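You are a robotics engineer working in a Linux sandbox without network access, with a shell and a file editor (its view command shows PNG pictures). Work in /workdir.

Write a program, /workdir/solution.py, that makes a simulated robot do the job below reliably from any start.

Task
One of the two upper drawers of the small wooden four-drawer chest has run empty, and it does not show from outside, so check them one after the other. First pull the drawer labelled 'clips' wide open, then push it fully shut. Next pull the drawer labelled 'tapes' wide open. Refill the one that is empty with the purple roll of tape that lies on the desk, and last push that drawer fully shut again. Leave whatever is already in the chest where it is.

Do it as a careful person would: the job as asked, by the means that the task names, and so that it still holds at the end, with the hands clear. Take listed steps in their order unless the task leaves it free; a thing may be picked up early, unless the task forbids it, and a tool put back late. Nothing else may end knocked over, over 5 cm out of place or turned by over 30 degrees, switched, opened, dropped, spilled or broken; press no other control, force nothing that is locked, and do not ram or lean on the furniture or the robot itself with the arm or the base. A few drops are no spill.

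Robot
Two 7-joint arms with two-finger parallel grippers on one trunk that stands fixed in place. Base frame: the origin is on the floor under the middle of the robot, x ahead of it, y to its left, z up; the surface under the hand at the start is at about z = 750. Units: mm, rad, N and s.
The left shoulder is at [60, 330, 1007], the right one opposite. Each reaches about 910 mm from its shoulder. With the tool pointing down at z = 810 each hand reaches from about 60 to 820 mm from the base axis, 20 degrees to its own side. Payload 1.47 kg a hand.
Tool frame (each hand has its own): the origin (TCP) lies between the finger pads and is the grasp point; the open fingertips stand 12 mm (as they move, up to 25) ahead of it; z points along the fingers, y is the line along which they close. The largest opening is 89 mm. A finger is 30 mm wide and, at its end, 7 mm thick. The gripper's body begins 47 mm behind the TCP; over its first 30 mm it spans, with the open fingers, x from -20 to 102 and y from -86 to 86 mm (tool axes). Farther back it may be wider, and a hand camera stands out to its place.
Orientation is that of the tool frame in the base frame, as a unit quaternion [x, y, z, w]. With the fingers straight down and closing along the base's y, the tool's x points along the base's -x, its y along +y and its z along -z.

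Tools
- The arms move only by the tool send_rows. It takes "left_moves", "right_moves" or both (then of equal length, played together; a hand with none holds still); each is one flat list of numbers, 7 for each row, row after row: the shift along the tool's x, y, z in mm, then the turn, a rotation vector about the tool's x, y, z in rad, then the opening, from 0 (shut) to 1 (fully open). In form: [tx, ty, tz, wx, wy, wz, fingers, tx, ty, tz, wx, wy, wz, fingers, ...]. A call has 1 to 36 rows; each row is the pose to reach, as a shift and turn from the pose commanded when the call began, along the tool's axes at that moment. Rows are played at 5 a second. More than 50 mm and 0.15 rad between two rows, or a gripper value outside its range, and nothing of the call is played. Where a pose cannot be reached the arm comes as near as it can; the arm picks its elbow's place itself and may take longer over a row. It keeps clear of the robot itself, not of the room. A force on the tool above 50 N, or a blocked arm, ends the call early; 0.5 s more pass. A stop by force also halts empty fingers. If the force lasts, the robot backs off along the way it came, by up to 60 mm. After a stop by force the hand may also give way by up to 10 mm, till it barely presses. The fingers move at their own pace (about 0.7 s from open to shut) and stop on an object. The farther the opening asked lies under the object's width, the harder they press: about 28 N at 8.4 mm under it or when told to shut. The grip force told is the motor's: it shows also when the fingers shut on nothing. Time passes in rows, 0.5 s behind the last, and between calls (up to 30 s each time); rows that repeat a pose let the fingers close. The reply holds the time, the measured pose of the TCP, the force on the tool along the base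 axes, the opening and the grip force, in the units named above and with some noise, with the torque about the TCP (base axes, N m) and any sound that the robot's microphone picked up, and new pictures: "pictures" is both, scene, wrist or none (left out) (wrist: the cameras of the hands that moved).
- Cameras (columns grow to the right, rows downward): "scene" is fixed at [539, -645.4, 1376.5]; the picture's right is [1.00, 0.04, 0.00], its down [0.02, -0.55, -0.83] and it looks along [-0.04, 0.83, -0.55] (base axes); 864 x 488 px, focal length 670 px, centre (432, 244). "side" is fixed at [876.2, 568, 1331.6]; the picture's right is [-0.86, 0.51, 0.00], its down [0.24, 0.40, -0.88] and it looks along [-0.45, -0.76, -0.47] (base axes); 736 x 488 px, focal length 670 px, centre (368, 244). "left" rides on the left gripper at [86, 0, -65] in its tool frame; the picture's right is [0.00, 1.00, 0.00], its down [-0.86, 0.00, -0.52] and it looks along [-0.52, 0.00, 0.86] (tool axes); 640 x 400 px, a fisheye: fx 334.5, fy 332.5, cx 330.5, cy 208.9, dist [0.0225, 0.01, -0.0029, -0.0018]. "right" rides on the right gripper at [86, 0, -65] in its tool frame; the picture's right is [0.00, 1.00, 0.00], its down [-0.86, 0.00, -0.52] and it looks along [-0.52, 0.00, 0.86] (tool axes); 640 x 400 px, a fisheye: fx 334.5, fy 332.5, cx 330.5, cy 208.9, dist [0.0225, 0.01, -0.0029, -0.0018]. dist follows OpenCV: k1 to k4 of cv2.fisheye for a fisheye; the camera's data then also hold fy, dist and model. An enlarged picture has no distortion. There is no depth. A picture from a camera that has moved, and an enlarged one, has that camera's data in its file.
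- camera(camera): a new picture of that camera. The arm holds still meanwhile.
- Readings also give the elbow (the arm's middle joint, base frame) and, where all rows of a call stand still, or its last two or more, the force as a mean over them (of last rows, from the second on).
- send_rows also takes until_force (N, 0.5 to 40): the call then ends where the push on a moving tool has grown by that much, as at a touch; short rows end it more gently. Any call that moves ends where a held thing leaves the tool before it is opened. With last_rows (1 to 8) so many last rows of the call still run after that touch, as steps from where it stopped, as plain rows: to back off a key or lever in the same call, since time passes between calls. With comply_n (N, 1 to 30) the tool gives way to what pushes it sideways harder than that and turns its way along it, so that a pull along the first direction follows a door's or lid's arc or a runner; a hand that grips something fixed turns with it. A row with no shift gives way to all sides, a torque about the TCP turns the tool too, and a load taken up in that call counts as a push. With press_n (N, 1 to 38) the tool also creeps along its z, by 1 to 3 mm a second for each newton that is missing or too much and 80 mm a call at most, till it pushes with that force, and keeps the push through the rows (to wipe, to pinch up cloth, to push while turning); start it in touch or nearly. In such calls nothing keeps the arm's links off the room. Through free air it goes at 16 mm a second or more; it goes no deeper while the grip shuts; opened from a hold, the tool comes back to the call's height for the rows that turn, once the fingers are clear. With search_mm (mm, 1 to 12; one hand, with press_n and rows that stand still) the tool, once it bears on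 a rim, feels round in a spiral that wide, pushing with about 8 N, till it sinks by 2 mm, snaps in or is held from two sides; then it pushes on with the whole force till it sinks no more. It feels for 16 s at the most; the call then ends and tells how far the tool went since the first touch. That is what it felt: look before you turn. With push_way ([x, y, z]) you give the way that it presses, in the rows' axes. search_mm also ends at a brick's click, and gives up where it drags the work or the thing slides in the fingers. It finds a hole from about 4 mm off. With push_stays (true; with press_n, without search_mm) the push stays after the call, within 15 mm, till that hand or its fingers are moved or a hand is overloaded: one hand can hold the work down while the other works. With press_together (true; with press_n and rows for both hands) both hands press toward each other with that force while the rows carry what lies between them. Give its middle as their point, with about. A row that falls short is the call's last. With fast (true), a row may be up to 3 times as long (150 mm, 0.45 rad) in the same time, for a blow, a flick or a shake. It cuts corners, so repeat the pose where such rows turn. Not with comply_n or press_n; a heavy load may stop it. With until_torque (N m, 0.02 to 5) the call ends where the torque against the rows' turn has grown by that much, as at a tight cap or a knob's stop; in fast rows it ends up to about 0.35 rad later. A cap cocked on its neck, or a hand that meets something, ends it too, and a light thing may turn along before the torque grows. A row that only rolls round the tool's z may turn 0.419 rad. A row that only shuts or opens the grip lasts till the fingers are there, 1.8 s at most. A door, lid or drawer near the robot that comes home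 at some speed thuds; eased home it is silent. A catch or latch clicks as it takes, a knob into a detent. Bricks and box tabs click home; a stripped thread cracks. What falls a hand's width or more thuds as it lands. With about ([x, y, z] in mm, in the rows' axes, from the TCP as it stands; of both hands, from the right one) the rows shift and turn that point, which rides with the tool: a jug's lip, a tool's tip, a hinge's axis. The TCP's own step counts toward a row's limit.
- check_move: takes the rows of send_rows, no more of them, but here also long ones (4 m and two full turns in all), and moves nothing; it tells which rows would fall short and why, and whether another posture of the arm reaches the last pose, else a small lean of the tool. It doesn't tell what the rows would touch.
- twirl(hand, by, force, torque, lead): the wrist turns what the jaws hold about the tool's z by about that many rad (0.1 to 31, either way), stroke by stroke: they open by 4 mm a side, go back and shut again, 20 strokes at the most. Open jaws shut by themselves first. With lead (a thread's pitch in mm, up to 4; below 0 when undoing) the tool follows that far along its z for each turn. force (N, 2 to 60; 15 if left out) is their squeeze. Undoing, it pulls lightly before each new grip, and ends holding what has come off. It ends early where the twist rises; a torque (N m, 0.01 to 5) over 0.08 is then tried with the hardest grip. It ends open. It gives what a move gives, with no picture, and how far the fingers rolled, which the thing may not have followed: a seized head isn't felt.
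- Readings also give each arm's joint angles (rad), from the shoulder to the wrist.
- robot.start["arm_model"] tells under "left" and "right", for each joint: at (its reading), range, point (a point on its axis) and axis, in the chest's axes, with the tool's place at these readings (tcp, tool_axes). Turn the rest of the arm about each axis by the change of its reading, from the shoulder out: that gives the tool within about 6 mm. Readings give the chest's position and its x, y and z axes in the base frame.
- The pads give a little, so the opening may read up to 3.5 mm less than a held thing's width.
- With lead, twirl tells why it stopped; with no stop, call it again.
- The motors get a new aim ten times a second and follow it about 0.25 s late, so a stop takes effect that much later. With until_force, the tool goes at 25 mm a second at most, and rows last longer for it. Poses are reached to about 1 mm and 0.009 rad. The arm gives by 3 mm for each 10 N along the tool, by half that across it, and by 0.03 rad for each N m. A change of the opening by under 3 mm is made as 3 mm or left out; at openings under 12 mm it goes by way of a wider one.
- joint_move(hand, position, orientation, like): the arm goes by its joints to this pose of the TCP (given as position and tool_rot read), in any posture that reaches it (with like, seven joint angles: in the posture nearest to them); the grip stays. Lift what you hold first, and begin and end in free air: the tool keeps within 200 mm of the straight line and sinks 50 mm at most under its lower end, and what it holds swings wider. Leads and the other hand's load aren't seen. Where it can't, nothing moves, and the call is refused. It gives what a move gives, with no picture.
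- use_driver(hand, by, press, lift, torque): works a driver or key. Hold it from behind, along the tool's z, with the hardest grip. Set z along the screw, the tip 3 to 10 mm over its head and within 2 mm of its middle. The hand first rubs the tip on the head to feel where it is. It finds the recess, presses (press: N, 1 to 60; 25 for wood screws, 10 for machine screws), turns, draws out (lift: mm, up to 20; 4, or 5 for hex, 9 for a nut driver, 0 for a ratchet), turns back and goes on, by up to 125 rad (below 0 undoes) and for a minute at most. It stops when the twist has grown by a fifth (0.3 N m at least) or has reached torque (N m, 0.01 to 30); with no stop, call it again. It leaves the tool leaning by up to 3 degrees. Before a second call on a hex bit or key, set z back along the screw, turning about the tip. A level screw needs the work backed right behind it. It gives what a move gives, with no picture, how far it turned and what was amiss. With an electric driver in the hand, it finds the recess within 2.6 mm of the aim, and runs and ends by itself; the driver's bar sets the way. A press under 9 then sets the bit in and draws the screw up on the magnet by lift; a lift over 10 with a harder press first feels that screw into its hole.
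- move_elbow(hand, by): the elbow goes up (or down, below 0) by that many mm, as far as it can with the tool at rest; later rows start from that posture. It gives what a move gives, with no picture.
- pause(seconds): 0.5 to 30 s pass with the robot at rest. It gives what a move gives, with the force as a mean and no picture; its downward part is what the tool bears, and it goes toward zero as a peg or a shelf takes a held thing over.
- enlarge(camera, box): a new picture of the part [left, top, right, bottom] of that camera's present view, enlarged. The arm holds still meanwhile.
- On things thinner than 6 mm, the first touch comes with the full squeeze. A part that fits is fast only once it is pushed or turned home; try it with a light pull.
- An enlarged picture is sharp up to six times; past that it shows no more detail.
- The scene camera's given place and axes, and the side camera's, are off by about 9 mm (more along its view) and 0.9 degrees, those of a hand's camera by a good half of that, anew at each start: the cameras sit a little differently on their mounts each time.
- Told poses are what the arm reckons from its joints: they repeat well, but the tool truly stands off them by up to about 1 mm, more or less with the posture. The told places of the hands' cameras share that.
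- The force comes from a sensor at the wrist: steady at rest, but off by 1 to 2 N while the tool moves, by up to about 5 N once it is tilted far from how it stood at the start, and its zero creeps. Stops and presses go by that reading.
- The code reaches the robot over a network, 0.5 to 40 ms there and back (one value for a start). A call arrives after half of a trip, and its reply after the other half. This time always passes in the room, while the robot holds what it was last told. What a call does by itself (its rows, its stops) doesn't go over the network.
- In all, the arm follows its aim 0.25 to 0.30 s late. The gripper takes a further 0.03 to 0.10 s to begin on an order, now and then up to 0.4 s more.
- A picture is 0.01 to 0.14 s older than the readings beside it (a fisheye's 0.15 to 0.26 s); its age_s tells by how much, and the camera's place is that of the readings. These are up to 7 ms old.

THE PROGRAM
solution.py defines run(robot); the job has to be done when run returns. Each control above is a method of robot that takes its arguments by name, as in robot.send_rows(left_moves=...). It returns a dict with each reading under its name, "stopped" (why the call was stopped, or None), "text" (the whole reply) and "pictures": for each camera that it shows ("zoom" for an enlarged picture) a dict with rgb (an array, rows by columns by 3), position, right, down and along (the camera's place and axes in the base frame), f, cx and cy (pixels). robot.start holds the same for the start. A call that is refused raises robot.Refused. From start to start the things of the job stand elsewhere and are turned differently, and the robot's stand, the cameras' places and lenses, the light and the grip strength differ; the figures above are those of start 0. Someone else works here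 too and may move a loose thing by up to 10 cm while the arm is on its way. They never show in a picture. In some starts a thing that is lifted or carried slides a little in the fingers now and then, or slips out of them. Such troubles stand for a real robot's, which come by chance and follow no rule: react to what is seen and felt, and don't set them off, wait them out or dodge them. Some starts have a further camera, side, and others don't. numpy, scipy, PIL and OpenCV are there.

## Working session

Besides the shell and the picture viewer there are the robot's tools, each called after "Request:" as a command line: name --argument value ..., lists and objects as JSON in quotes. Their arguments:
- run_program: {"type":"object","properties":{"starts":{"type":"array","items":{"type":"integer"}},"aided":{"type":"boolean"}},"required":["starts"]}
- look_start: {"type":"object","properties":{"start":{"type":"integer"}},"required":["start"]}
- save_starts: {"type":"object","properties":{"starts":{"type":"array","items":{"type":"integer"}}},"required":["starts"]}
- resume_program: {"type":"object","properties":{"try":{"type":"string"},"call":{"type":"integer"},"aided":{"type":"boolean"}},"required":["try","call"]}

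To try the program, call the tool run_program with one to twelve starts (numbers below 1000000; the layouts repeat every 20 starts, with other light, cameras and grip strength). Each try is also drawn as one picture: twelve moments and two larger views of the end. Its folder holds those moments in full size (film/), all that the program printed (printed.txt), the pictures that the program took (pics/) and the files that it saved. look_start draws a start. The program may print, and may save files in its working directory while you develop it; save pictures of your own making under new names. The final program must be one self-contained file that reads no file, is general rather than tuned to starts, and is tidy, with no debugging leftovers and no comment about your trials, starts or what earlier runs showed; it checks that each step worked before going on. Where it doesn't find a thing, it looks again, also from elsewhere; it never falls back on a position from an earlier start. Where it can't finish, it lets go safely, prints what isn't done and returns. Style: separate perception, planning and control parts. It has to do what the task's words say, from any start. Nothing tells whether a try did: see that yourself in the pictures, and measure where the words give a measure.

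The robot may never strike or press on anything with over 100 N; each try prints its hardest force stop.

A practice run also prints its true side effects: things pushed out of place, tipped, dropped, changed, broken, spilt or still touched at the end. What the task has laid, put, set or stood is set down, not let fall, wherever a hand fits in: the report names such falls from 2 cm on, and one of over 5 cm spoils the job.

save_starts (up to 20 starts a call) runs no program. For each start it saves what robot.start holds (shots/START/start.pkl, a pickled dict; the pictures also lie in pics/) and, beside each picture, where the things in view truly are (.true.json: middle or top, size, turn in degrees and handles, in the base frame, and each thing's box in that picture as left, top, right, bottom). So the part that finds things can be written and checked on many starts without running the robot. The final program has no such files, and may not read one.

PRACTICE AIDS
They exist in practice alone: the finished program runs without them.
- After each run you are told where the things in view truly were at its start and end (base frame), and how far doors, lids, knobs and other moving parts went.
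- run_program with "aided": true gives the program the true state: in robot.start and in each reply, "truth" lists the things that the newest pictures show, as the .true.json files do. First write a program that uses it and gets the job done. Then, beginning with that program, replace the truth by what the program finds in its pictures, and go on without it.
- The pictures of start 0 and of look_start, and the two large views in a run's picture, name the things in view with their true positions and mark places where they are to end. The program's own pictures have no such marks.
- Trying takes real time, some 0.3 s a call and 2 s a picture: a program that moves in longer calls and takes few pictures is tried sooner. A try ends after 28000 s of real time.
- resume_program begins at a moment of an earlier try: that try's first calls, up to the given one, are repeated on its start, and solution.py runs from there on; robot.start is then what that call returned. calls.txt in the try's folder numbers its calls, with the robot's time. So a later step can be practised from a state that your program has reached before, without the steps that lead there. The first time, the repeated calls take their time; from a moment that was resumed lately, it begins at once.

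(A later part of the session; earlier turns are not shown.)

```bash
cd /workdir && cat mk.sh && wc -l src/* && cat src/a_head.py
```

```text
#!/bin/bash
cd /workdir
if [ "$1" = final ]; then cat src/[a-e]_*.py > solution.py; else cat src/[a-e]_*.py src/z_dev.py > solution.py; fi
python3 -c "import ast;ast.parse(open('solution.py').read())" && python3 -m pyflakes solution.py 2>/dev/null; wc -l solution.py
  169 src/a_head.py
  386 src/b_perception.py
  180 src/c_planning.py
  116 src/d_control.py
  331 src/e_job.py
   24 src/y_drop.py
   49 src/z_dev.py
 1255 total
"""Check the two upper drawers of a small chest and refill the empty one with a purple roll of tape.

The chest is so light that it slides before a drawer's stop can be felt, so every step is measured
and checked with the hand cameras.  Parts: perception (pictures to things), planning (things to
poses), control (poses to calls) and the job itself.  Units: mm, rad, N and s.
"""
import itertools
from dataclasses import dataclass, replace
from functools import cached_property

import cv2
import numpy as np
from scipy.ndimage import gaussian_filter1d, median_filter
from scipy.optimize import least_squares
from scipy.spatial.transform import Rotation

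UP = np.array([0.0, 0.0, 1.0])
DESK_HEIGHT = 750.0
ROW_TIME, ROW_TURN, ROWS_PER_CALL = 0.2, 0.13, 36

# The gripper, in tool axes.
FULL_OPENING = 89.0
FINGER_HALF_WIDTH = 15.0
FINGER_THICKNESS = 12.0
CAMERA_PLACE = np.array([86.0, 0.0, -65.0])
CAMERA_TILT = np.radians(31.0)
# Outline of a finger as its hand's camera sees it: two ends (x, y beyond the pad, z beyond the
# tip), the way out of the finger, and the number of points.
FINGER_OUTLINE = (
    ((-10.0, 0.0, -0.8), (11.0, 0.0, -0.8), (0, -1, 0), 10),
    ((-14.5, 0.0, -5.0), (-14.5, 0.0, -28.0), (0, -1, 0), 10),
    ((15.0, 3.2, -1.3), (15.0, 6.0, -1.3), (0, 0, 1), 5),
    ((15.0, 7.2, -3.0), (15.0, 7.2, -13.0), (0, 1, 0), 6),
)

# The chest, in its own axes: the origin is at the foot of the middle of its front, x points into
# it, y to the left of someone who faces it, z up.
CHEST_SIZE = (120.0, 144.0, 99.0)
COLUMNS = (-34.3, 34.3)
DRAWER_HALF_WIDTH = 31.7
LOWER_ROW, UPPER_ROW = (4.5, 46.0), (51.9, 92.6)
DRAWER_TRAVEL = 90.0
DRAWER_FLOOR = 55.0
DRAWER_INNER_HALF_WIDTH = 28.5
DRAWER_FRONT_WALL = 4.0
KNOB_HEIGHTS = (21.0, 68.0)
KNOB_LENGTH = 16.0
KNOB_DIAMETER = 13.0

# The roll of tape.
ROLL_RADIUS = 21.4
ROLL_CORE_RADIUS = 16.7
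ROLL_HEIGHT = 15.0


class Trouble(Exception):
    """A step could not be done."""


@dataclass(frozen=True)
class Pose:
    position: np.ndarray
    rotation: Rotation

    def to_base(self, points):
        return self.position + np.asarray(points, float) @ self.rotation.as_matrix().T

    def to_local(self, points):
        return (np.asarray(points, float) - self.position) @ self.rotation.as_matrix()

    def shifted(self, shift):
        return Pose(self.position + shift, self.rotation)

    def at_height(self, z):
        return self.shifted((z - self.position[2]) * UP)


def separation(first, second):
    """The distance and the angle between two poses."""
    return np.linalg.norm(second.position - first.position), (first.rotation.inv() * second.rotation).magnitude()


def between(first, second, share):
    turn = (first.rotation.inv() * second.rotation).as_rotvec()
    return Pose(first.position + share * (second.position - first.position),
                first.rotation * Rotation.from_rotvec(share * turn))


def about_z(angle):
    return Rotation.from_rotvec(angle * UP)


def grid(*axes):
    """All combinations of the given values, one in each row."""
    return np.array(list(itertools.product(*axes)), float)


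def tip_reach(opening):
    """How far the fingertips stand ahead of the TCP: they swing on 55 mm links."""
    return np.sqrt(55.0 ** 2 - (opening / 2 - 9.0) ** 2) - 29.9


def finger_boxes(opening):
    """Low and high corners of the two fingers, in tool axes."""
    tip = tip_reach(opening)
    return np.array([[[-FINGER_HALF_WIDTH, y, tip - 60.0], [FINGER_HALF_WIDTH, y + FINGER_THICKNESS, tip]]
                     for y in (-opening / 2 - FINGER_THICKNESS, opening / 2)])


@dataclass(frozen=True)
class Chest:
    origin: np.ndarray
    yaw: float
    pulled: tuple = (0.0, 0.0)  # how far the upper drawer of each column stands out

    @cached_property
    def frame(self):
        return Pose(self.origin, about_z(self.yaw))

    @property
    def desk(self):
        return self.origin[2]

    def with_pulled(self, column, distance):
        return replace(self, pulled=tuple(distance if i == column else p for i, p in enumerate(self.pulled)))

    def drawer_boxes(self):
        """Low and high corners of what shows of the two upper, then the two lower drawers."""
        rows = [UPPER_ROW] * 2 + [LOWER_ROW] * 2
        return np.array([[[-out, y - DRAWER_HALF_WIDTH, row[0]], [0.0, y + DRAWER_HALF_WIDTH, row[1]]]
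                         for out, y, row in zip(self.pulled + (0.0, 0.0), COLUMNS * 2, rows)])

    def knob_boxes(self):
        heights = [KNOB_HEIGHTS[1]] * 2 + [KNOB_HEIGHTS[0]] * 2
        r = KNOB_DIAMETER / 2
        return np.array([[[-out - KNOB_LENGTH, y - r, z - r], [-out, y + r, z + r]]
                         for out, y, z in zip(self.pulled + (0.0, 0.0), COLUMNS * 2, heights)])

    def boxes(self):
        depth, width, height = CHEST_SIZE
        body = [[[0.0, -width / 2, 0.0], [depth, width / 2, height]]]
        return np.concatenate([body, self.drawer_boxes(), self.knob_boxes()])


@dataclass(frozen=True)
class Roll:
    centre: np.ndarray
    axis: np.ndarray

    @property
    def tilt(self):
        return np.arccos(min(1.0, abs(self.axis[2])))

    @property
    def lowest(self):
        return self.centre[2] - ROLL_HEIGHT / 2 * np.cos(self.tilt) - ROLL_RADIUS * np.sin(self.tilt)

    @property
    def highest(self):
        return 2 * self.centre[2] - self.lowest

    def moved_by(self, frame):
        """A roll given in the frame's axes, in the base's."""
        return Roll(frame.to_base(self.centre), frame.rotation.apply(self.axis))

    def seen_from(self, frame):
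        return Roll(frame.to_local(self.centre), frame.rotation.inv().apply(self.axis))
```

```bash
cd /workdir && cat src/b_perception.py
```

```text
# ----------------------------------------------------------------------------------------------
# Perception
# ----------------------------------------------------------------------------------------------

class View:
    """A picture with its camera.  mount corrects the told camera: a shift and a turn in its own axes."""

    def __init__(self, picture, mount=np.zeros(6)):
        self.picture = picture
        self.rgb = picture["rgb"]
        told = Rotation.from_matrix(np.array([picture[k] for k in ("right", "down", "along")], float).T)
        self.position = np.asarray(picture["position"], float) + told.apply(mount[:3])
        self.axes = (told * Rotation.from_rotvec(mount[3:])).as_matrix()
        self.focal = np.array([picture["f"], picture.get("fy", picture["f"])])
        self.centre = np.array([picture["cx"], picture["cy"]]) - 0.5
        self.fisheye = picture["dist"] if picture.get("model") == "fisheye" else None

    @cached_property
    def light(self):
        return self.rgb.astype(np.float32).mean(axis=2)

    @cached_property
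    def _log_colour(self):
        return np.log(self.rgb.astype(np.float32) + 20.0)

    @cached_property
    def warmth(self):
        """Yellow against blue, whatever the shading: high on wood and brass, low on the drawers."""
        return self._log_colour @ np.float32([0.5, 0.5, -1.0])

    @cached_property
    def purple(self):
        """Magenta against green, which a warm or cool light hardly changes; reds are left out."""
        red, green, blue = np.moveaxis(self._log_colour, 2, 0)
        return (red + blue) / 2 - green - np.maximum(red - blue - 0.3, 0.0) * 0.6

    def project(self, points):
        q = (np.asarray(points, float) - self.position) @ self.axes
        if self.fisheye is None:
            return q[..., :2] / np.maximum(q[..., 2:], 1e-3) * self.focal + self.centre
        radius = np.hypot(q[..., 0], q[..., 1]) + 1e-9
        angle = np.minimum(np.arctan2(radius, q[..., 2]), 1.4)
        bent = angle * np.polyval([*self.fisheye[::-1], 1.0], angle ** 2)
        return q[..., :2] * (bent / radius)[..., None] * self.focal + self.centre

    def contains(self, pixels, margin=2.0):
        size = np.array(self.rgb.shape[1::-1])
        return np.all((pixels >= margin) & (pixels <= size - 1 - margin), axis=-1)

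    @cached_property
    def fingers(self):
        """Mask of a hand camera's own fingers: the dark patches that touch the picture's lower edge."""
        if self.fisheye is None:
            return np.zeros(self.light.shape, np.float32)
        dark = cv2.GaussianBlur(self.light, (0, 0), 1.0) < 0.45 * np.median(self.light)
        dark[:self.light.shape[0] * 11 // 20] = False
        _, labels = cv2.connectedComponents(cv2.morphologyEx(dark.astype(np.uint8), cv2.MORPH_OPEN, np.ones((5, 5))))
        mask = np.isin(labels, labels[-1][labels[-1] > 0])
        return cv2.dilate(mask.astype(np.float32), np.ones((5, 5)))

    def shows(self, points):
        pixels = self.project(points)
        return self.contains(pixels) & (sample(self.fingers, pixels) < 0.5)

    def read(self, channel, points):
        return sample(channel, self.project(points))


def sample(channel, pixels):
    """The channel's values at pixels given in an array of any shape."""
    flat = np.asarray(pixels, np.float32).reshape(-1, 2)
    padded = np.pad(flat, ((0, -len(flat) % 1024), (0, 0))).reshape(-1, 1024, 2)
    values = cv2.remap(channel, padded, None, cv2.INTER_LINEAR, borderMode=cv2.BORDER_REPLICATE)
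    return values.ravel()[:len(flat)].reshape(np.shape(pixels)[:-1])


def rays_hit(boxes, eye, targets, limit):
    """For each target, whether the ray from the eye meets a box within limit times the target's distance."""
    direction = targets - eye
    direction = np.where(np.abs(direction) < 1e-9, 1e-9, direction)
    crossings = (boxes - eye) / direction[..., None, None, :]
    enter, leave = crossings.min(axis=-2).max(axis=-1), crossings.max(axis=-2).min(axis=-1)
    return np.any((enter <= leave) & (enter < limit) & (leave > 0), axis=-1)


def pixel_normals(view, points, tangents, outward):
    """Unit vectors in the picture across the edges at these points, on the outward side."""
    pixels = view.project(points)
    along = view.project(points + 0.5 * tangents) - pixels
    normals = along[:, ::-1] * [-1, 1] / (np.linalg.norm(along, axis=1, keepdims=True) + 1e-9)
    return normals * np.sign(np.sum((view.project(points + 0.5 * outward) - pixels) * normals, axis=1))[:, None]


def contrast(channel, pixels, normals, reach):
    """Mean rise of the channel across an outline; pixels may hold many outlines."""
    return (sample(channel, pixels + reach * normals) - sample(channel, pixels - reach * normals)).mean(axis=-1)


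def fit_outline(channel, outline, guess, spread, least_slope, reaches=(6, 4, 3, 2)):
    """Fit a model's outline to the places where the channel rises most steeply.

    outline(parameters) gives a function from parameters to pixels, and the normals there.  spread
    is how far each parameter may be from the guess.  Returns the parameters and the share of the
    outline that lies on an edge.
    """
    parameters, support = np.array(guess, float), 0.0
    for reach in reaches:
        locate, normals = outline(parameters)
        if len(normals) < 12:
            return parameters, 0.0
        pixels = locate(parameters)
        steps = np.arange(-reach - 3, reach + 3.01, 0.25)
        profiles = sample(channel, pixels[:, None] + steps[:, None] * normals[:, None])
        slopes = 4 * gaussian_filter1d(profiles, 3.0, axis=1, order=1) * (np.abs(steps) <= reach)
        edges = pixels + steps[slopes.argmax(axis=1), None] * normals
        found = slopes.max(axis=1) > least_slope

        def misses(trial):
            return np.sum((locate(trial) - edges) * normals, axis=1)[found]

        parameters = least_squares(lambda trial: np.r_[misses(trial), (trial - guess) / spread], parameters,
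                                   loss="soft_l1", f_scale=0.7, x_scale=spread).x
        support = np.sum(np.abs(misses(parameters)) < 1.2) / len(found)
    return parameters, support


def calibrate_mount(picture, tool, opening):
    """Find how a hand camera truly sits from the outline of its open fingers; returns mount and support."""
    points, tangents, outward = [], [], []
    for sign, (start, end, out, count) in itertools.product((-1, 1), FINGER_OUTLINE):
        mirror = np.array([1, sign, 1])
        points.append((np.linspace(start, end, count) + [0, opening / 2, tip_reach(opening)]) * mirror)
        tangents.append(np.tile(np.subtract(end, start) * mirror / 10, (count, 1)))
        outward.append(np.tile(out * mirror, (count, 1)))
    points = tool.to_base(np.concatenate(points))
    told = View(picture)
    normals = pixel_normals(told, points, *(tool.rotation.apply(np.concatenate(v)) for v in (tangents, outward)))
    light = told.light / np.float32(np.median(told.light))

    shifts = grid(np.arange(-15, 15.1, 1.0), np.arange(-15, 15.1, 1.0), np.arange(-24, 24.1, 3.0))
    scores = contrast(np.minimum(light, 0.7), told.project(points - (shifts @ told.axes.T)[:, None]), normals, 3.0)
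    guess = np.r_[shifts[scores.argmax()], 0, 0, 0]
    spread = np.array([8, 8, 8, 0.003, 0.003, 0.008])
    return fit_outline(light, lambda _: (lambda mount: View(picture, mount).project(points), normals),
                       guess, spread, least_slope=0.04)


def search_chest(view, desk):
    """The place on the desk that looks most like the shut chest; returns it and the correlation."""
    pale = np.concatenate([grid([0], y + np.array([-26, -16, 16, 26]), np.linspace(*row, 5)[1:4])
                           for y in COLUMNS for row in (LOWER_ROW, UPPER_ROW)])
    across = np.linspace(-60, 60, 7)
    shelf = (LOWER_ROW[1] + UPPER_ROW[0]) / 2
    wood = np.concatenate([grid([0], [-73, 0, 73], np.unique(pale[:, 2])), grid([0], across, [shelf]),
                           grid([4, 30], across, [CHEST_SIZE[2]]), grid([-8], across, [0])])
    points = np.concatenate([pale, wood])
    template = np.r_[-np.ones(len(pale)), np.ones(len(wood))]

    step, rim = 3.0, 32
    xs, ys = np.arange(250, 1050, step), np.arange(-700, 700, step)
    plane = np.stack(np.broadcast_arrays(xs[:, None], ys, desk), axis=-1)
    layers = {z: (view.read(view.warmth, plane + z * UP), view.shows(plane + z * UP).astype(np.float32))
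              for z in np.unique(points[:, 2])}
    best = (None, 0.0)
    for yaw in np.radians(np.arange(-56, 57, 7)):
        sums = np.zeros((5, len(xs) - 2 * rim, len(ys) - 2 * rim), np.float32)
        for (i, j, _), z, sign in zip(np.rint(about_z(yaw).apply(points) / step).astype(int), points[:, 2], template):
            value, seen = (layer[rim + i:i - rim, rim + j:j - rim] for layer in layers[z])
            sums += np.stack([seen, seen * sign, seen * value, seen * value * sign, seen * value ** 2])
        count = np.maximum(sums[0], 1)
        mean_sign, mean, product, square = sums[1:] / count
        score = (product - mean * mean_sign) / np.sqrt((square - mean ** 2 + 0.003) * (1.001 - mean_sign ** 2))
        score *= np.minimum(count / (0.8 * len(points)), 1.0)
        score *= (plane[rim:-rim, rim:-rim] - view.position) @ about_z(yaw).apply([1, 0, 0]) > 50
        i, j = np.unravel_index(score.argmax(), score.shape)
        if score[i, j] > best[1]:
            best = Chest(plane[rim + i, rim + j], yaw), float(score[i, j])
    return best


def drawer_outline(view, chest):
    """Visible points on the outlines of the four drawers: box index, place in the box (0 to 1), normals."""
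    eye = chest.frame.to_local(view.position)
    boxes = chest.drawer_boxes()
    index, places, tangents, outward = [], [], [], []
    for number, box in enumerate(boxes):
        for along, ends in itertools.product(range(3), itertools.product((0, 1), repeat=2)):
            sides = [axis for axis in range(3) if axis != along]
            facing = [(eye[axis] - box[end, axis]) * (2 * end - 1) > 0 for axis, end in zip(sides, ends)]
            if facing[0] == facing[1]:
                continue
            for share in np.linspace(0.08, 0.92, int((box[1, along] - box[0, along]) / 4)):
                place, out = np.full(3, share), np.zeros(3)
                place[sides], out[sides] = ends, 2 * np.array(ends) - 1
                index.append(number)
                places.append(place)
                tangents.append(np.eye(3)[along])
                outward.append(out)
    index, places, tangents, outward = map(np.array, (index, places, tangents, outward))
    local = boxes[index, 0] + places * (boxes[index, 1] - boxes[index, 0])
    across = np.cross(tangents, local - eye)
    across *= (np.sign(np.sum(across * outward, axis=1)) / np.linalg.norm(across, axis=1))[:, None]
    knobs = chest.knob_boxes() + np.array([[-1.5], [1.5]])
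    hidden = rays_hit(chest.boxes(), eye, local, 0.99) | rays_hit(knobs, eye, local, np.inf)
    hidden |= rays_hit(boxes, eye, local + 1.2 * across, np.inf)
    points = chest.frame.to_base(local)
    keep = ~hidden & view.shows(points)
    turn = chest.frame.rotation
    normals = pixel_normals(view, points, turn.apply(tangents), turn.apply(across))
    return index[keep], places[keep], normals[keep]


def outline_points(chest, index, places):
    boxes = chest.drawer_boxes()[index]
    return chest.frame.to_base(boxes[:, 0] + places * (boxes[:, 1] - boxes[:, 0]))


def measure_pulled(view, chest, column):
    """Roughly how far an upper drawer stands out: the extent that best explains what is pale."""
    eye = chest.frame.to_local(view.position)
    low, high = chest.with_pulled(column, DRAWER_TRAVEL + 8).drawer_boxes()[column]
    xs, ys, zs = (np.arange(a, b, 1.5) for a, b in zip(low, high))
    targets = np.concatenate([grid(xs, ys, [low[2]]), grid(xs, [low[1], high[1]], zs)])
    targets = targets[view.shows(chest.frame.to_base(targets))]
    front = chest.frame.to_base(grid([0], np.linspace(-90, 90, 40), np.linspace(-15, 110, 30)))
    threshold = np.mean(np.percentile(view.read(view.warmth, front), [12, 75]))
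    paleness = np.clip(threshold - view.read(view.warmth, chest.frame.to_base(targets)), -0.15, 0.15)
    distances = np.arange(0.0, DRAWER_TRAVEL + 7, 2.0)
    scores = [paleness[rays_hit(chest.with_pulled(column, d).drawer_boxes(), eye, targets, np.inf)].sum()
              for d in distances]
    return distances[np.argmax(scores)]


def refine_chest(view, chest, columns=(), spread=(5.0, 5.0, 5.0, 0.05)):
    """Fit the chest's place, and how far the drawers of these columns stand out; returns it and the support."""
    def rebuilt(parameters):
        result = Chest(parameters[:3], parameters[3], chest.pulled)
        for column, distance in zip(columns, parameters[4:]):
            result = result.with_pulled(column, distance)
        return result

    def outline(parameters):
        model = rebuilt(np.r_[parameters[:4], np.maximum(parameters[4:], 0.0)])
        index, places, normals = drawer_outline(view, model)
        return lambda trial: view.project(outline_points(rebuilt(trial), index, places)), normals

    for column in columns:
        chest = chest.with_pulled(column, measure_pulled(view, chest, column))
    guess = np.r_[chest.origin, chest.yaw, [chest.pulled[column] for column in columns]]
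    parameters, support = fit_outline(view.warmth, outline, guess, np.r_[spread, [5.0] * len(columns)],
                                      least_slope=0.03, reaches=(10, 7, 4, 3, 2))
    return rebuilt(np.r_[parameters[:4], np.maximum(parameters[4:], 0.0)]), support


def word_shape(word):
    """Where along a lower-case word (0 to 1) its strokes rise above and hang below the small letters."""
    widths = np.array([0.6 if letter in "fijlt" else 1.0 for letter in word])
    stems = (np.cumsum(widths) - widths + 0.3) / widths.sum()
    return np.array([stems[[letter in group for letter in word]].mean() for group in ("bdfhklt", "gjpqy")])


def label_shape(view, chest, column):
    """word_shape of the ink on the label of an upper drawer, or None where no word is seen."""
    ys, zs = COLUMNS[column] + np.arange(27, -27, -0.2), np.arange(UPPER_ROW[1] - 3, KNOB_HEIGHTS[1] + 6, -0.2)
    patch = view.read(view.light, chest.frame.to_base(np.stack(np.broadcast_arrays(0.0, ys, zs[:, None]), axis=-1)))
    darkness = 1 - cv2.GaussianBlur(patch, (0, 0), 0.8) / cv2.morphologyEx(patch, cv2.MORPH_CLOSE, np.ones((15, 15)))
    ink = darkness > max(0.25, 0.5 * darkness.max())
    if ink.sum() < 200:
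        return None
    rows, cols = np.nonzero(ink)
    left, right = np.percentile(cols, [0.5, 99.5])
    band = np.nonzero(ink.sum(axis=1) > 0.5 * ink.sum(axis=1).max())[0]
    margin = 0.25 * (band[-1] - band[0])
    parts = cols[rows < band[0] - margin], cols[rows > band[-1] + margin]
    if min(map(len, parts)) < 5:
        return None
    return np.array([(np.median(part) - left) / (right - left) for part in parts])


def read_labels(view, chest, words):
    """The column of each of the two words, or None where the labels can't be told apart."""
    shapes = [label_shape(view, chest, column) for column in (0, 1)]
    if any(shape is None for shape in shapes):
        return None
    costs = {order: sum(np.abs(shapes[column] - word_shape(word)).sum() for word, column in zip(words, order))
             for order in ((0, 1), (1, 0))}
    best, other = sorted(costs, key=costs.get)
    return dict(zip(words, best)) if costs[other] - costs[best] > 0.15 else None


def filled_share(view, chest, column):
    """The share of an open drawer's floor that stands out from the plain lining in colour or detail."""
    half = DRAWER_INNER_HALF_WIDTH - 4
    xs, ys = np.arange(DRAWER_FRONT_WALL + 2, 100, 0.5) - chest.pulled[column], np.arange(-half, half, 0.5)
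    floor = np.stack(np.broadcast_arrays(xs[:, None], COLUMNS[column] + ys, DRAWER_FLOOR), axis=-1)
    eye = chest.frame.to_local(view.position)
    at_rim = floor + (eye - floor) * (UPPER_ROW[1] + 2 - DRAWER_FLOOR) / (eye[2] - DRAWER_FLOOR)
    floor = floor[(at_rim[:, 0, 0] > xs[0]) & (at_rim[:, 0, 0] < -5)]
    light, warmth, purple = (cv2.GaussianBlur(view.read(channel, chest.frame.to_base(floor)), (0, 0), 1.2)
                             for channel in (np.log(view.light + 20), view.warmth, view.purple))
    odd = np.abs(light - median_filter(light, 21, mode="nearest")) > 0.13
    odd |= np.hypot(warmth - np.median(warmth), purple - np.median(purple)) > 0.16
    return float(odd.mean())


def search_roll(view, level):
    """The place on a level surface that looks most like the purple roll; returns it and the score."""
    step = 2.0
    xs, ys = np.arange(150, 950, step), np.arange(-650, 750, step)
    plane = np.stack(np.broadcast_arrays(xs[:, None], ys, level + 0.75 * ROLL_HEIGHT), axis=-1)
    seen = view.shows(plane)
    purple = np.clip((view.read(view.purple, plane) - 0.02) / 0.1, 0.0, 1.0) * seen
    offsets = np.arange(-24, 25) * step
    radius = np.hypot(offsets[:, None], offsets)
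    ring = (radius > ROLL_CORE_RADIUS - 1) & (radius < ROLL_RADIUS + 1)
    around = (radius > ROLL_RADIUS + 12) & (radius < 48)
    score = cv2.filter2D(purple.astype(np.float32), -1, ring / ring.sum() - 2 * around / around.sum())
    i, j = np.unravel_index(score.argmax(), score.shape)
    return Roll(np.r_[plane[i, j, :2], level + ROLL_HEIGHT / 2], UP), float(score[i, j])


def refine_roll(view, roll, spread=(8.0, 8.0, 4.0, 0.1, 0.1), hidden=None):
    """Fit the roll's place and axis to its outline and its core; returns it and the support."""
    first = np.cross(roll.axis, np.eye(3)[np.argmin(np.abs(roll.axis))])
    first /= np.linalg.norm(first)
    basis = np.array([first, np.cross(roll.axis, first), roll.axis])
    angles = np.linspace(0, 2 * np.pi, 60, endpoint=False)
    radial = np.stack([np.cos(angles), np.sin(angles), 0 * angles], axis=1) @ basis

    def turn(parameters):
        return Rotation.from_rotvec(parameters[3:] @ basis[:2])

    def outline(parameters):
        eye = turn(parameters).inv().apply(view.position - parameters[:3])
        top = np.sign(eye @ roll.axis) * ROLL_HEIGHT / 2 * roll.axis
        wall_shows = radial @ eye > ROLL_RADIUS
        rim = ROLL_RADIUS * radial + np.where(wall_shows[:, None], -top, top)
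        local = np.concatenate([rim, ROLL_CORE_RADIUS * radial + top])
        inward = turn(parameters).apply(np.concatenate([-radial, radial]))
        points = parameters[:3] + turn(parameters).apply(local)
        normals = pixel_normals(view, points, np.cross(inward, turn(parameters).apply(roll.axis)), inward)
        keep = view.contains(view.project(points), 4.0)
        if hidden is not None:
            keep &= ~hidden(points)
        return lambda trial: view.project(trial[:3] + turn(trial).apply(local[keep])), normals[keep]

    guess = np.r_[roll.centre, 0, 0]
    locate, normals = outline(guess)
    if len(normals) < 12:
        return roll, 0.0
    shifts = grid(*[np.arange(-12, 12.1, 1.0)] * 2) @ view.axes[:, :2].T
    scores = contrast(view.purple, np.array([locate(guess + np.r_[shift, 0, 0]) for shift in shifts]), normals, 3.0)
    guess[:3] += shifts[scores.argmax()]
    parameters, support = fit_outline(view.purple, outline, guess, np.array(spread), least_slope=0.012)
    return Roll(parameters[:3], turn(parameters).apply(roll.axis)), support


def see_roll_by_fingers(view, roll, tool, opening, spread=(8.0, 8.0, 4.0, 0.1, 0.1)):
    """refine_roll for a roll that stands between the fingers, which hide a part of it."""
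    boxes = finger_boxes(opening) + np.array([[-1.0], [1.0]])
    eye = tool.to_local(view.position)
    return refine_roll(view, roll, spread, lambda points: rays_hit(boxes, eye, tool.to_local(points), np.inf))


class DeskMap:
    """How far each place round a roll is from whatever else is not bare desk top."""
    STEP, RADIUS = 3.0, 360.0

    def __init__(self, view, roll):
        self.corner = roll.centre[:2] - self.RADIUS
        offsets = np.arange(-self.RADIUS, self.RADIUS, self.STEP)
        plane = roll.centre + np.stack(np.broadcast_arrays(offsets, offsets[:, None], -ROLL_HEIGHT / 2), axis=-1)
        seen = view.shows(plane)
        warmth = cv2.GaussianBlur(view.read(view.warmth, plane), (0, 0), 0.7)
        light = view.read(np.log(view.light + 20), plane)
        near = seen & (np.hypot(offsets, offsets[:, None]) < 120)
        bare = seen & (np.abs(warmth - np.median(warmth[near])) < 0.2)
        bare &= np.abs(light - median_filter(light, 9)) < 0.15
        reach = np.array([ROLL_RADIUS + 5, ROLL_RADIUS + 5, ROLL_HEIGHT / 2 + 2])
        bare |= rays_hit(np.array([[roll.centre - reach, roll.centre + reach]]), view.position, plane, np.inf)
        self.distances = self.STEP * cv2.distanceTransform(bare.astype(np.uint8), cv2.DIST_L2, 5)

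    def room(self, points):
        return sample(self.distances, (points[..., :2] - self.corner) / self.STEP)
```

```bash
cd /workdir && cat src/c_planning.py src/d_control.py
```

```text
# ----------------------------------------------------------------------------------------------
# Planning
# ----------------------------------------------------------------------------------------------

CLEAR_HEIGHT = 135.0  # of the TCP over the desk: the hand and the roll in it then pass over the chest
CARRY_LIFT = 35.0
SWING_HEIGHT = 340.0
UPRIGHT_REACH = 705.0  # from the shoulder, measured level, with the fingers straight down
KNOB_PITCH = np.radians(25.0)
KNOB_GRIP_BACK, KNOB_TOUCH_BACK = 27.0, 39.0  # from a drawer's front to the TCP
KNOB_OPENING, ROLL_OPENING, RELEASE_OPENING = 31.0, 66.0, 47.0
DRAWER_MIDDLE = 46.0  # from an open drawer's front to where the fingers have most room in it


def tool_rotation(heading, pitch=0.0):
    """Fingers down, then swung forward by pitch; the hand's camera trails and looks along the heading."""
    return about_z(heading) * Rotation.from_rotvec([0.0, np.pi - pitch, 0.0])


def bearing(start, end):
    return np.arctan2(end[1] - start[1], end[0] - start[0])


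def heading_of(pose):
    left = pose.rotation.apply([0, 1, 0])
    return np.arctan2(-left[0], left[1])


def viewpoint(target, distance, elevation, heading):
    """The tool pose from which the hand's camera looks at the target."""
    rotation = tool_rotation(heading, np.pi / 2 - elevation - CAMERA_TILT)
    sight = about_z(heading).apply([np.cos(elevation), 0.0, -np.sin(elevation)])
    return Pose(target - distance * sight - rotation.apply(CAMERA_PLACE), rotation)


def front_viewpoint(chest, distance=190.0):
    return viewpoint(chest.frame.to_base([0, 0, 50]), distance, np.radians(36.0), chest.yaw)


def inside_viewpoint(chest, column):
    return viewpoint(chest.frame.to_base([5, COLUMNS[column], 90]), 200.0, np.radians(47.0), chest.yaw)


def roll_viewpoints(centre, shoulder):
    """Poses that look at the roll: from nearly above it, then from nearer to the shoulder."""
    heading = bearing(shoulder, centre) + np.sign(shoulder[1]) * 0.3
    return [viewpoint(centre, distance, np.radians(elevation), heading)
            for distance, elevation in ((228, 59), (260, 45), (330, 38))]


def high_pose(shoulder, ahead, inward, turn, pitch=0.0):
    """A pose high over the desk, given from the shoulder; inward and turn are mirrored for the two arms."""
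    side = np.sign(shoulder[1])
    position = [shoulder[0] + ahead, shoulder[1] - side * inward, DESK_HEIGHT + SWING_HEIGHT]
    return Pose(np.array(position), tool_rotation(side * turn, pitch))


def rest_pose(shoulder):
    return high_pose(shoulder, 240, -230, 1.4)


def survey_poses(shoulder):
    """Poses from which one hand's camera sees its share of the desk."""
    return [high_pose(shoulder, *place) for place in ((380, 190, 0.0), (520, 150, 0.0, 0.1), (460, 0, 0.6))]


def usual_posture(shoulder, pose):
    """Joint angles near which the arm has its elbow up and room to turn its wrist outward."""
    side = np.sign(shoulder[1])
    inward = -side * bearing(shoulder, pose.position)
    wrist = (inward + side * heading_of(pose)) % (2 * np.pi) - np.pi
    return [inward + 0.3, -0.1, -0.3, 1.9, 0.0, 1.4, wrist]


def knob_pose(chest, column, back):
    """The tool at an upper drawer's knob, with its TCP so far back from the drawer's front."""
    place = [-chest.pulled[column] - back, COLUMNS[column], KNOB_HEIGHTS[1] + 7.0]
    return Pose(chest.frame.to_base(place), tool_rotation(chest.yaw, KNOB_PITCH))


def route(start, goal, level):
    """Way points that cross the desk no lower than the level."""
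    return [start.at_height(max(start.position[2], level)), goal.at_height(max(goal.position[2], level)), goal]


def glide(start, goal, count=18):
    """Way points along a straight line that begins and ends gently."""
    return [between(start, goal, share ** 2 * (3 - 2 * share)) for share in np.linspace(0, 1, count + 1)[1:]]


def hand_points(opening):
    """Points all over the fingers, their links, the gripper's body and its camera, in tool axes."""
    boxes = [*finger_boxes(opening), ([-20, -opening / 2 - 41, -90], [20, opening / 2 + 41, -35]),
             ([-38, -55, -135], [38, 55, -47]), ([65, -20, -100], [105, 20, -47]), ([-70, -30, -135], [-38, 30, -85])]
    return np.concatenate([grid(*[np.linspace(a, b, int((b - a) / 12) + 2) for a, b in zip(*box)]) for box in boxes])


def distance_to(chest, points):
    local, boxes = chest.frame.to_local(points)[:, None], chest.boxes()
    return np.linalg.norm(np.maximum(np.maximum(boxes[:, 0] - local, local - boxes[:, 1]), 0.0), axis=-1).min()


def grasp_pose(centre, heading, lean=0.0):
    """The tool astride a lying roll, with the fingertips just over the desk."""
    rotation = tool_rotation(heading, lean)
    rise = FINGER_HALF_WIDTH * np.sin(lean) + 4.5 - ROLL_HEIGHT / 2
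    return Pose(centre + rise * UP - rotation.apply([0, 0, tip_reach(2 * ROLL_RADIUS)]), rotation)


def backed_off(pose, distance):
    return Pose(pose.to_base([0, 0, -distance]), pose.rotation)


def grasp_fits(pose, chest):
    """Whether the hand gets to this grasp along its fingers, and out with the roll, without meeting the chest."""
    angles = np.linspace(0, 2 * np.pi, 12)
    roll = np.stack([ROLL_RADIUS * np.cos(angles), ROLL_RADIUS * np.sin(angles), 0 * angles + 21.0], axis=1)
    points = np.concatenate([hand_points(ROLL_OPENING), roll])
    return all(distance_to(chest, backed_off(pose, d).to_base(points)) > 6.0 for d in np.arange(0, 111, 22))


def plan_grasps(centre, chest, shoulder, desk_map=None, lean=0.0):
    """Grasps of a roll that keep clear of the chest; those with most room for the fingers come first."""
    side = np.sign(shoulder[1])
    outward = bearing(shoulder, centre)
    feet = grid([-FINGER_HALF_WIDTH, 0, FINGER_HALF_WIDTH], np.array([-1, 1]) * (ROLL_OPENING / 2 + 4), [20])
    ranked = []
    for heading in outward + side * np.radians(np.arange(15, 180, 15)):
        pose = grasp_pose(centre, heading, lean)
        if grasp_fits(pose, chest):
            room = 15.0 if desk_map is None else min(desk_map.room(pose.to_base(feet)).min(), 15.0)
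            wanted = outward if lean else chest.yaw + side * np.pi / 3
            ranked.append((abs(heading - wanted) - room, pose))
    return [pose for _, pose in sorted(ranked, key=lambda entry: entry[0])]


def within_reach(shoulder, point, margin=0.0):
    return np.linalg.norm((point - shoulder)[:2]) < UPRIGHT_REACH - margin


def is_handy(centre, chest, shoulder, margin):
    """Whether that arm can take a roll from here with its fingers straight down, whichever drawer is open."""
    opened = replace(chest, pulled=(DRAWER_TRAVEL + margin,) * 2)
    return within_reach(shoulder, centre, 2 * margin) and bool(plan_grasps(centre, opened, shoulder))


def plan_parking(roll, chest, desk_map, carrier, worker):
    """Other free places on the desk, nearest first, where the carrier can leave the roll handy for the worker."""
    shifts = grid(*[np.arange(-300, 301, 20.0)] * 2, [0])
    lengths = np.linalg.norm(shifts, axis=1)
    for spot in roll.centre + shifts[np.argsort(lengths)][np.sort(lengths) > 50.0]:
        if desk_map.room(spot) > ROLL_OPENING / 2 + 16 and within_reach(carrier, spot, 20.0) \
                and is_handy(spot, chest, worker, 45.0):
            yield spot


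def setting_pose(rotation, held, foot):
    """The tool pose that brings the lowest point of the held roll to the foot's height, over the foot."""
    turned = held.moved_by(Pose(np.zeros(3), rotation))
    return Pose(foot - np.r_[turned.centre[:2], turned.lowest], rotation)


def drawer_pose(chest, column, held, side, lean):
    """The pose that sets the held roll on an open drawer's floor, the fingers closing along the drawer."""
    foot = chest.frame.to_base([DRAWER_MIDDLE - chest.pulled[column], COLUMNS[column], DRAWER_FLOOR + 1.5])
    leaning = Rotation.from_rotvec(chest.frame.rotation.apply([0, -lean, 0]))
    return setting_pose(leaning * tool_rotation(chest.yaw + side * np.pi / 2), held, foot)


def carry_route(start, goal, chest):
    """To above the goal: low over the desk, so that a slip does no harm, and up where the chest comes near."""
    level = chest.desk + CLEAR_HEIGHT
    points = np.concatenate([hand_points(2 * ROLL_RADIUS), grid([-22, 0, 22], [-22, 0, 22], [30])])
    low = [between(start, goal, share).at_height(start.position[2]) for share in np.linspace(0, 1, 30)]
    for pose, following in zip(low, low[1:]):
        if distance_to(chest, following.to_base(points)) < 15.0:
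            return [pose, pose.at_height(level), goal.at_height(level)]
    return [low[-1]]


# ----------------------------------------------------------------------------------------------
# Control
# ----------------------------------------------------------------------------------------------

class Arm:
    """One arm with its gripper and its camera."""

    def __init__(self, robot, side):
        self.robot, self.side = robot, side
        self.readings = start = robot.start
        shoulder = start["arm_model"][side]["point"][0]
        self.shoulder = np.array(start["chest position"]) + np.array(shoulder) @ np.array(start["chest axes"])
        self.sign = np.sign(self.shoulder[1])
        self.pose = self.measured_pose  # as last commanded
        self.opening = self.width  # as last commanded
        self.at_work = False
        self.mount, self.mount_support = np.zeros(6), 0.0

    @property
    def measured_pose(self):
        return Pose(np.array(self.readings[f"{self.side}_position"], float),
                    Rotation.from_quat(self.readings[f"{self.side}_tool_rot"]))

    @property
    def width(self):
        return self.readings[f"{self.side}_gripper_width"]

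    @property
    def holds_roll(self):
        return self.opening == 0.0 and abs(self.width - 2 * ROLL_RADIUS) < 5.0

    def _rows(self, poses):
        rows = [[*self.pose.to_local(pose.position), *(self.pose.rotation.inv() * pose.rotation).as_rotvec(),
                 self.opening / FULL_OPENING] for pose in poses]
        return {f"{self.side}_moves": np.ravel(rows).tolist()}

    def _arrived(self, reply, goal):
        self.readings = reply
        distance, angle = separation(self.measured_pose, goal)
        arrived = not reply["stopped"] and distance < 3.0 and angle < 0.03
        self.pose = goal if arrived else self.measured_pose
        return arrived

    def reaches(self, path):
        return "every row is in reach" in self.robot.check_move(**self._rows(path))["text"]

    def move(self, path, speed=200.0, opening=None, **options):
        """Follow the way points in straight lines; returns whether the last one was reached."""
        if opening is not None:
            self.opening = opening
        poses = []
        for start, end in zip([self.pose, *path], path):
            distance, angle = separation(start, end)
            count = int(np.ceil(max(distance / (speed * ROW_TIME), angle / ROW_TURN) - 1e-6))
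            poses += [between(start, end, (i + 1) / count) for i in range(count)]
        poses = poses or [self.pose]
        for first in range(0, len(poses), ROWS_PER_CALL):
            part = poses[first:first + ROWS_PER_CALL]
            if not self._arrived(self.robot.send_rows(**self._rows(part), **options), part[-1]):
                return False
        return True

    def grip(self, opening):
        self.move([self.pose], opening=opening)

    def swing_to(self, goal):
        """Rise to the height of the goal, then go there by the joints, into the usual posture."""
        if self.pose.position[2] < goal.position[2] - 60.0:
            drawn_in = Pose(self.shoulder + 0.8 * (self.pose.position - self.shoulder), self.pose.rotation)
            self.move([self.pose.shifted(40.0 * UP), drawn_in.at_height(goal.position[2])])
        try:
            reply = self.robot.joint_move(hand=self.side, position=goal.position.tolist(),
                                          orientation=goal.rotation.as_quat().tolist(),
                                          like=np.clip(usual_posture(self.shoulder, goal), -3.0, 3.0).tolist())
        except self.robot.Refused:
            return self.move([goal])
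        return self._arrived(reply, goal)

    def travel(self, goal, level, opening):
        """Go through free air, no lower than the level on the way; returns whether the goal was reached."""
        if not (self.at_work and self.reaches(route(self.pose, goal, level))):
            self.at_work = True
            nearer = Pose(self.shoulder + 0.7 * (goal.position - self.shoulder), goal.rotation)
            self.swing_to(nearer.at_height(DESK_HEIGHT + SWING_HEIGHT))
            if not self.reaches(route(self.pose, goal, level)):
                return False
        return self.move(route(self.pose, goal, level), opening=opening)

    def rest(self):
        """Wait to the side, clear of the desk and of the other arm."""
        self.at_work = False
        if separation(self.pose, rest_pose(self.shoulder))[0] > 10.0:
            self.swing_to(rest_pose(self.shoulder))

    def look(self):
        """A picture from the hand's camera once the arm has come to rest."""
        self.readings = self.robot.pause(seconds=0.5)
        picture = self.robot.camera(camera=self.side)["pictures"][self.side]
        self.calibrate(picture)
        return View(picture, self.mount)

    def look_closer(self, view, points):
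        """An enlarged picture of the part of the present view that holds these points."""
        pixels = view.project(points)
        box = np.clip([pixels.min(axis=0), pixels.max(axis=0)], 0, view.rgb.shape[1::-1])
        reply = self.robot.enlarge(camera=self.side, box=[int(v) for v in box.ravel()])
        return View(reply["pictures"]["zoom"], self.mount)

    def calibrate(self, picture):
        """Keep the best measure so far of how the camera sits."""
        if self.width > FULL_OPENING - 2.0 and self.mount_support < 0.85:
            mount, support = calibrate_mount(picture, self.measured_pose, self.width)
            if support > max(self.mount_support, 0.5):
                self.mount, self.mount_support = mount, support
```

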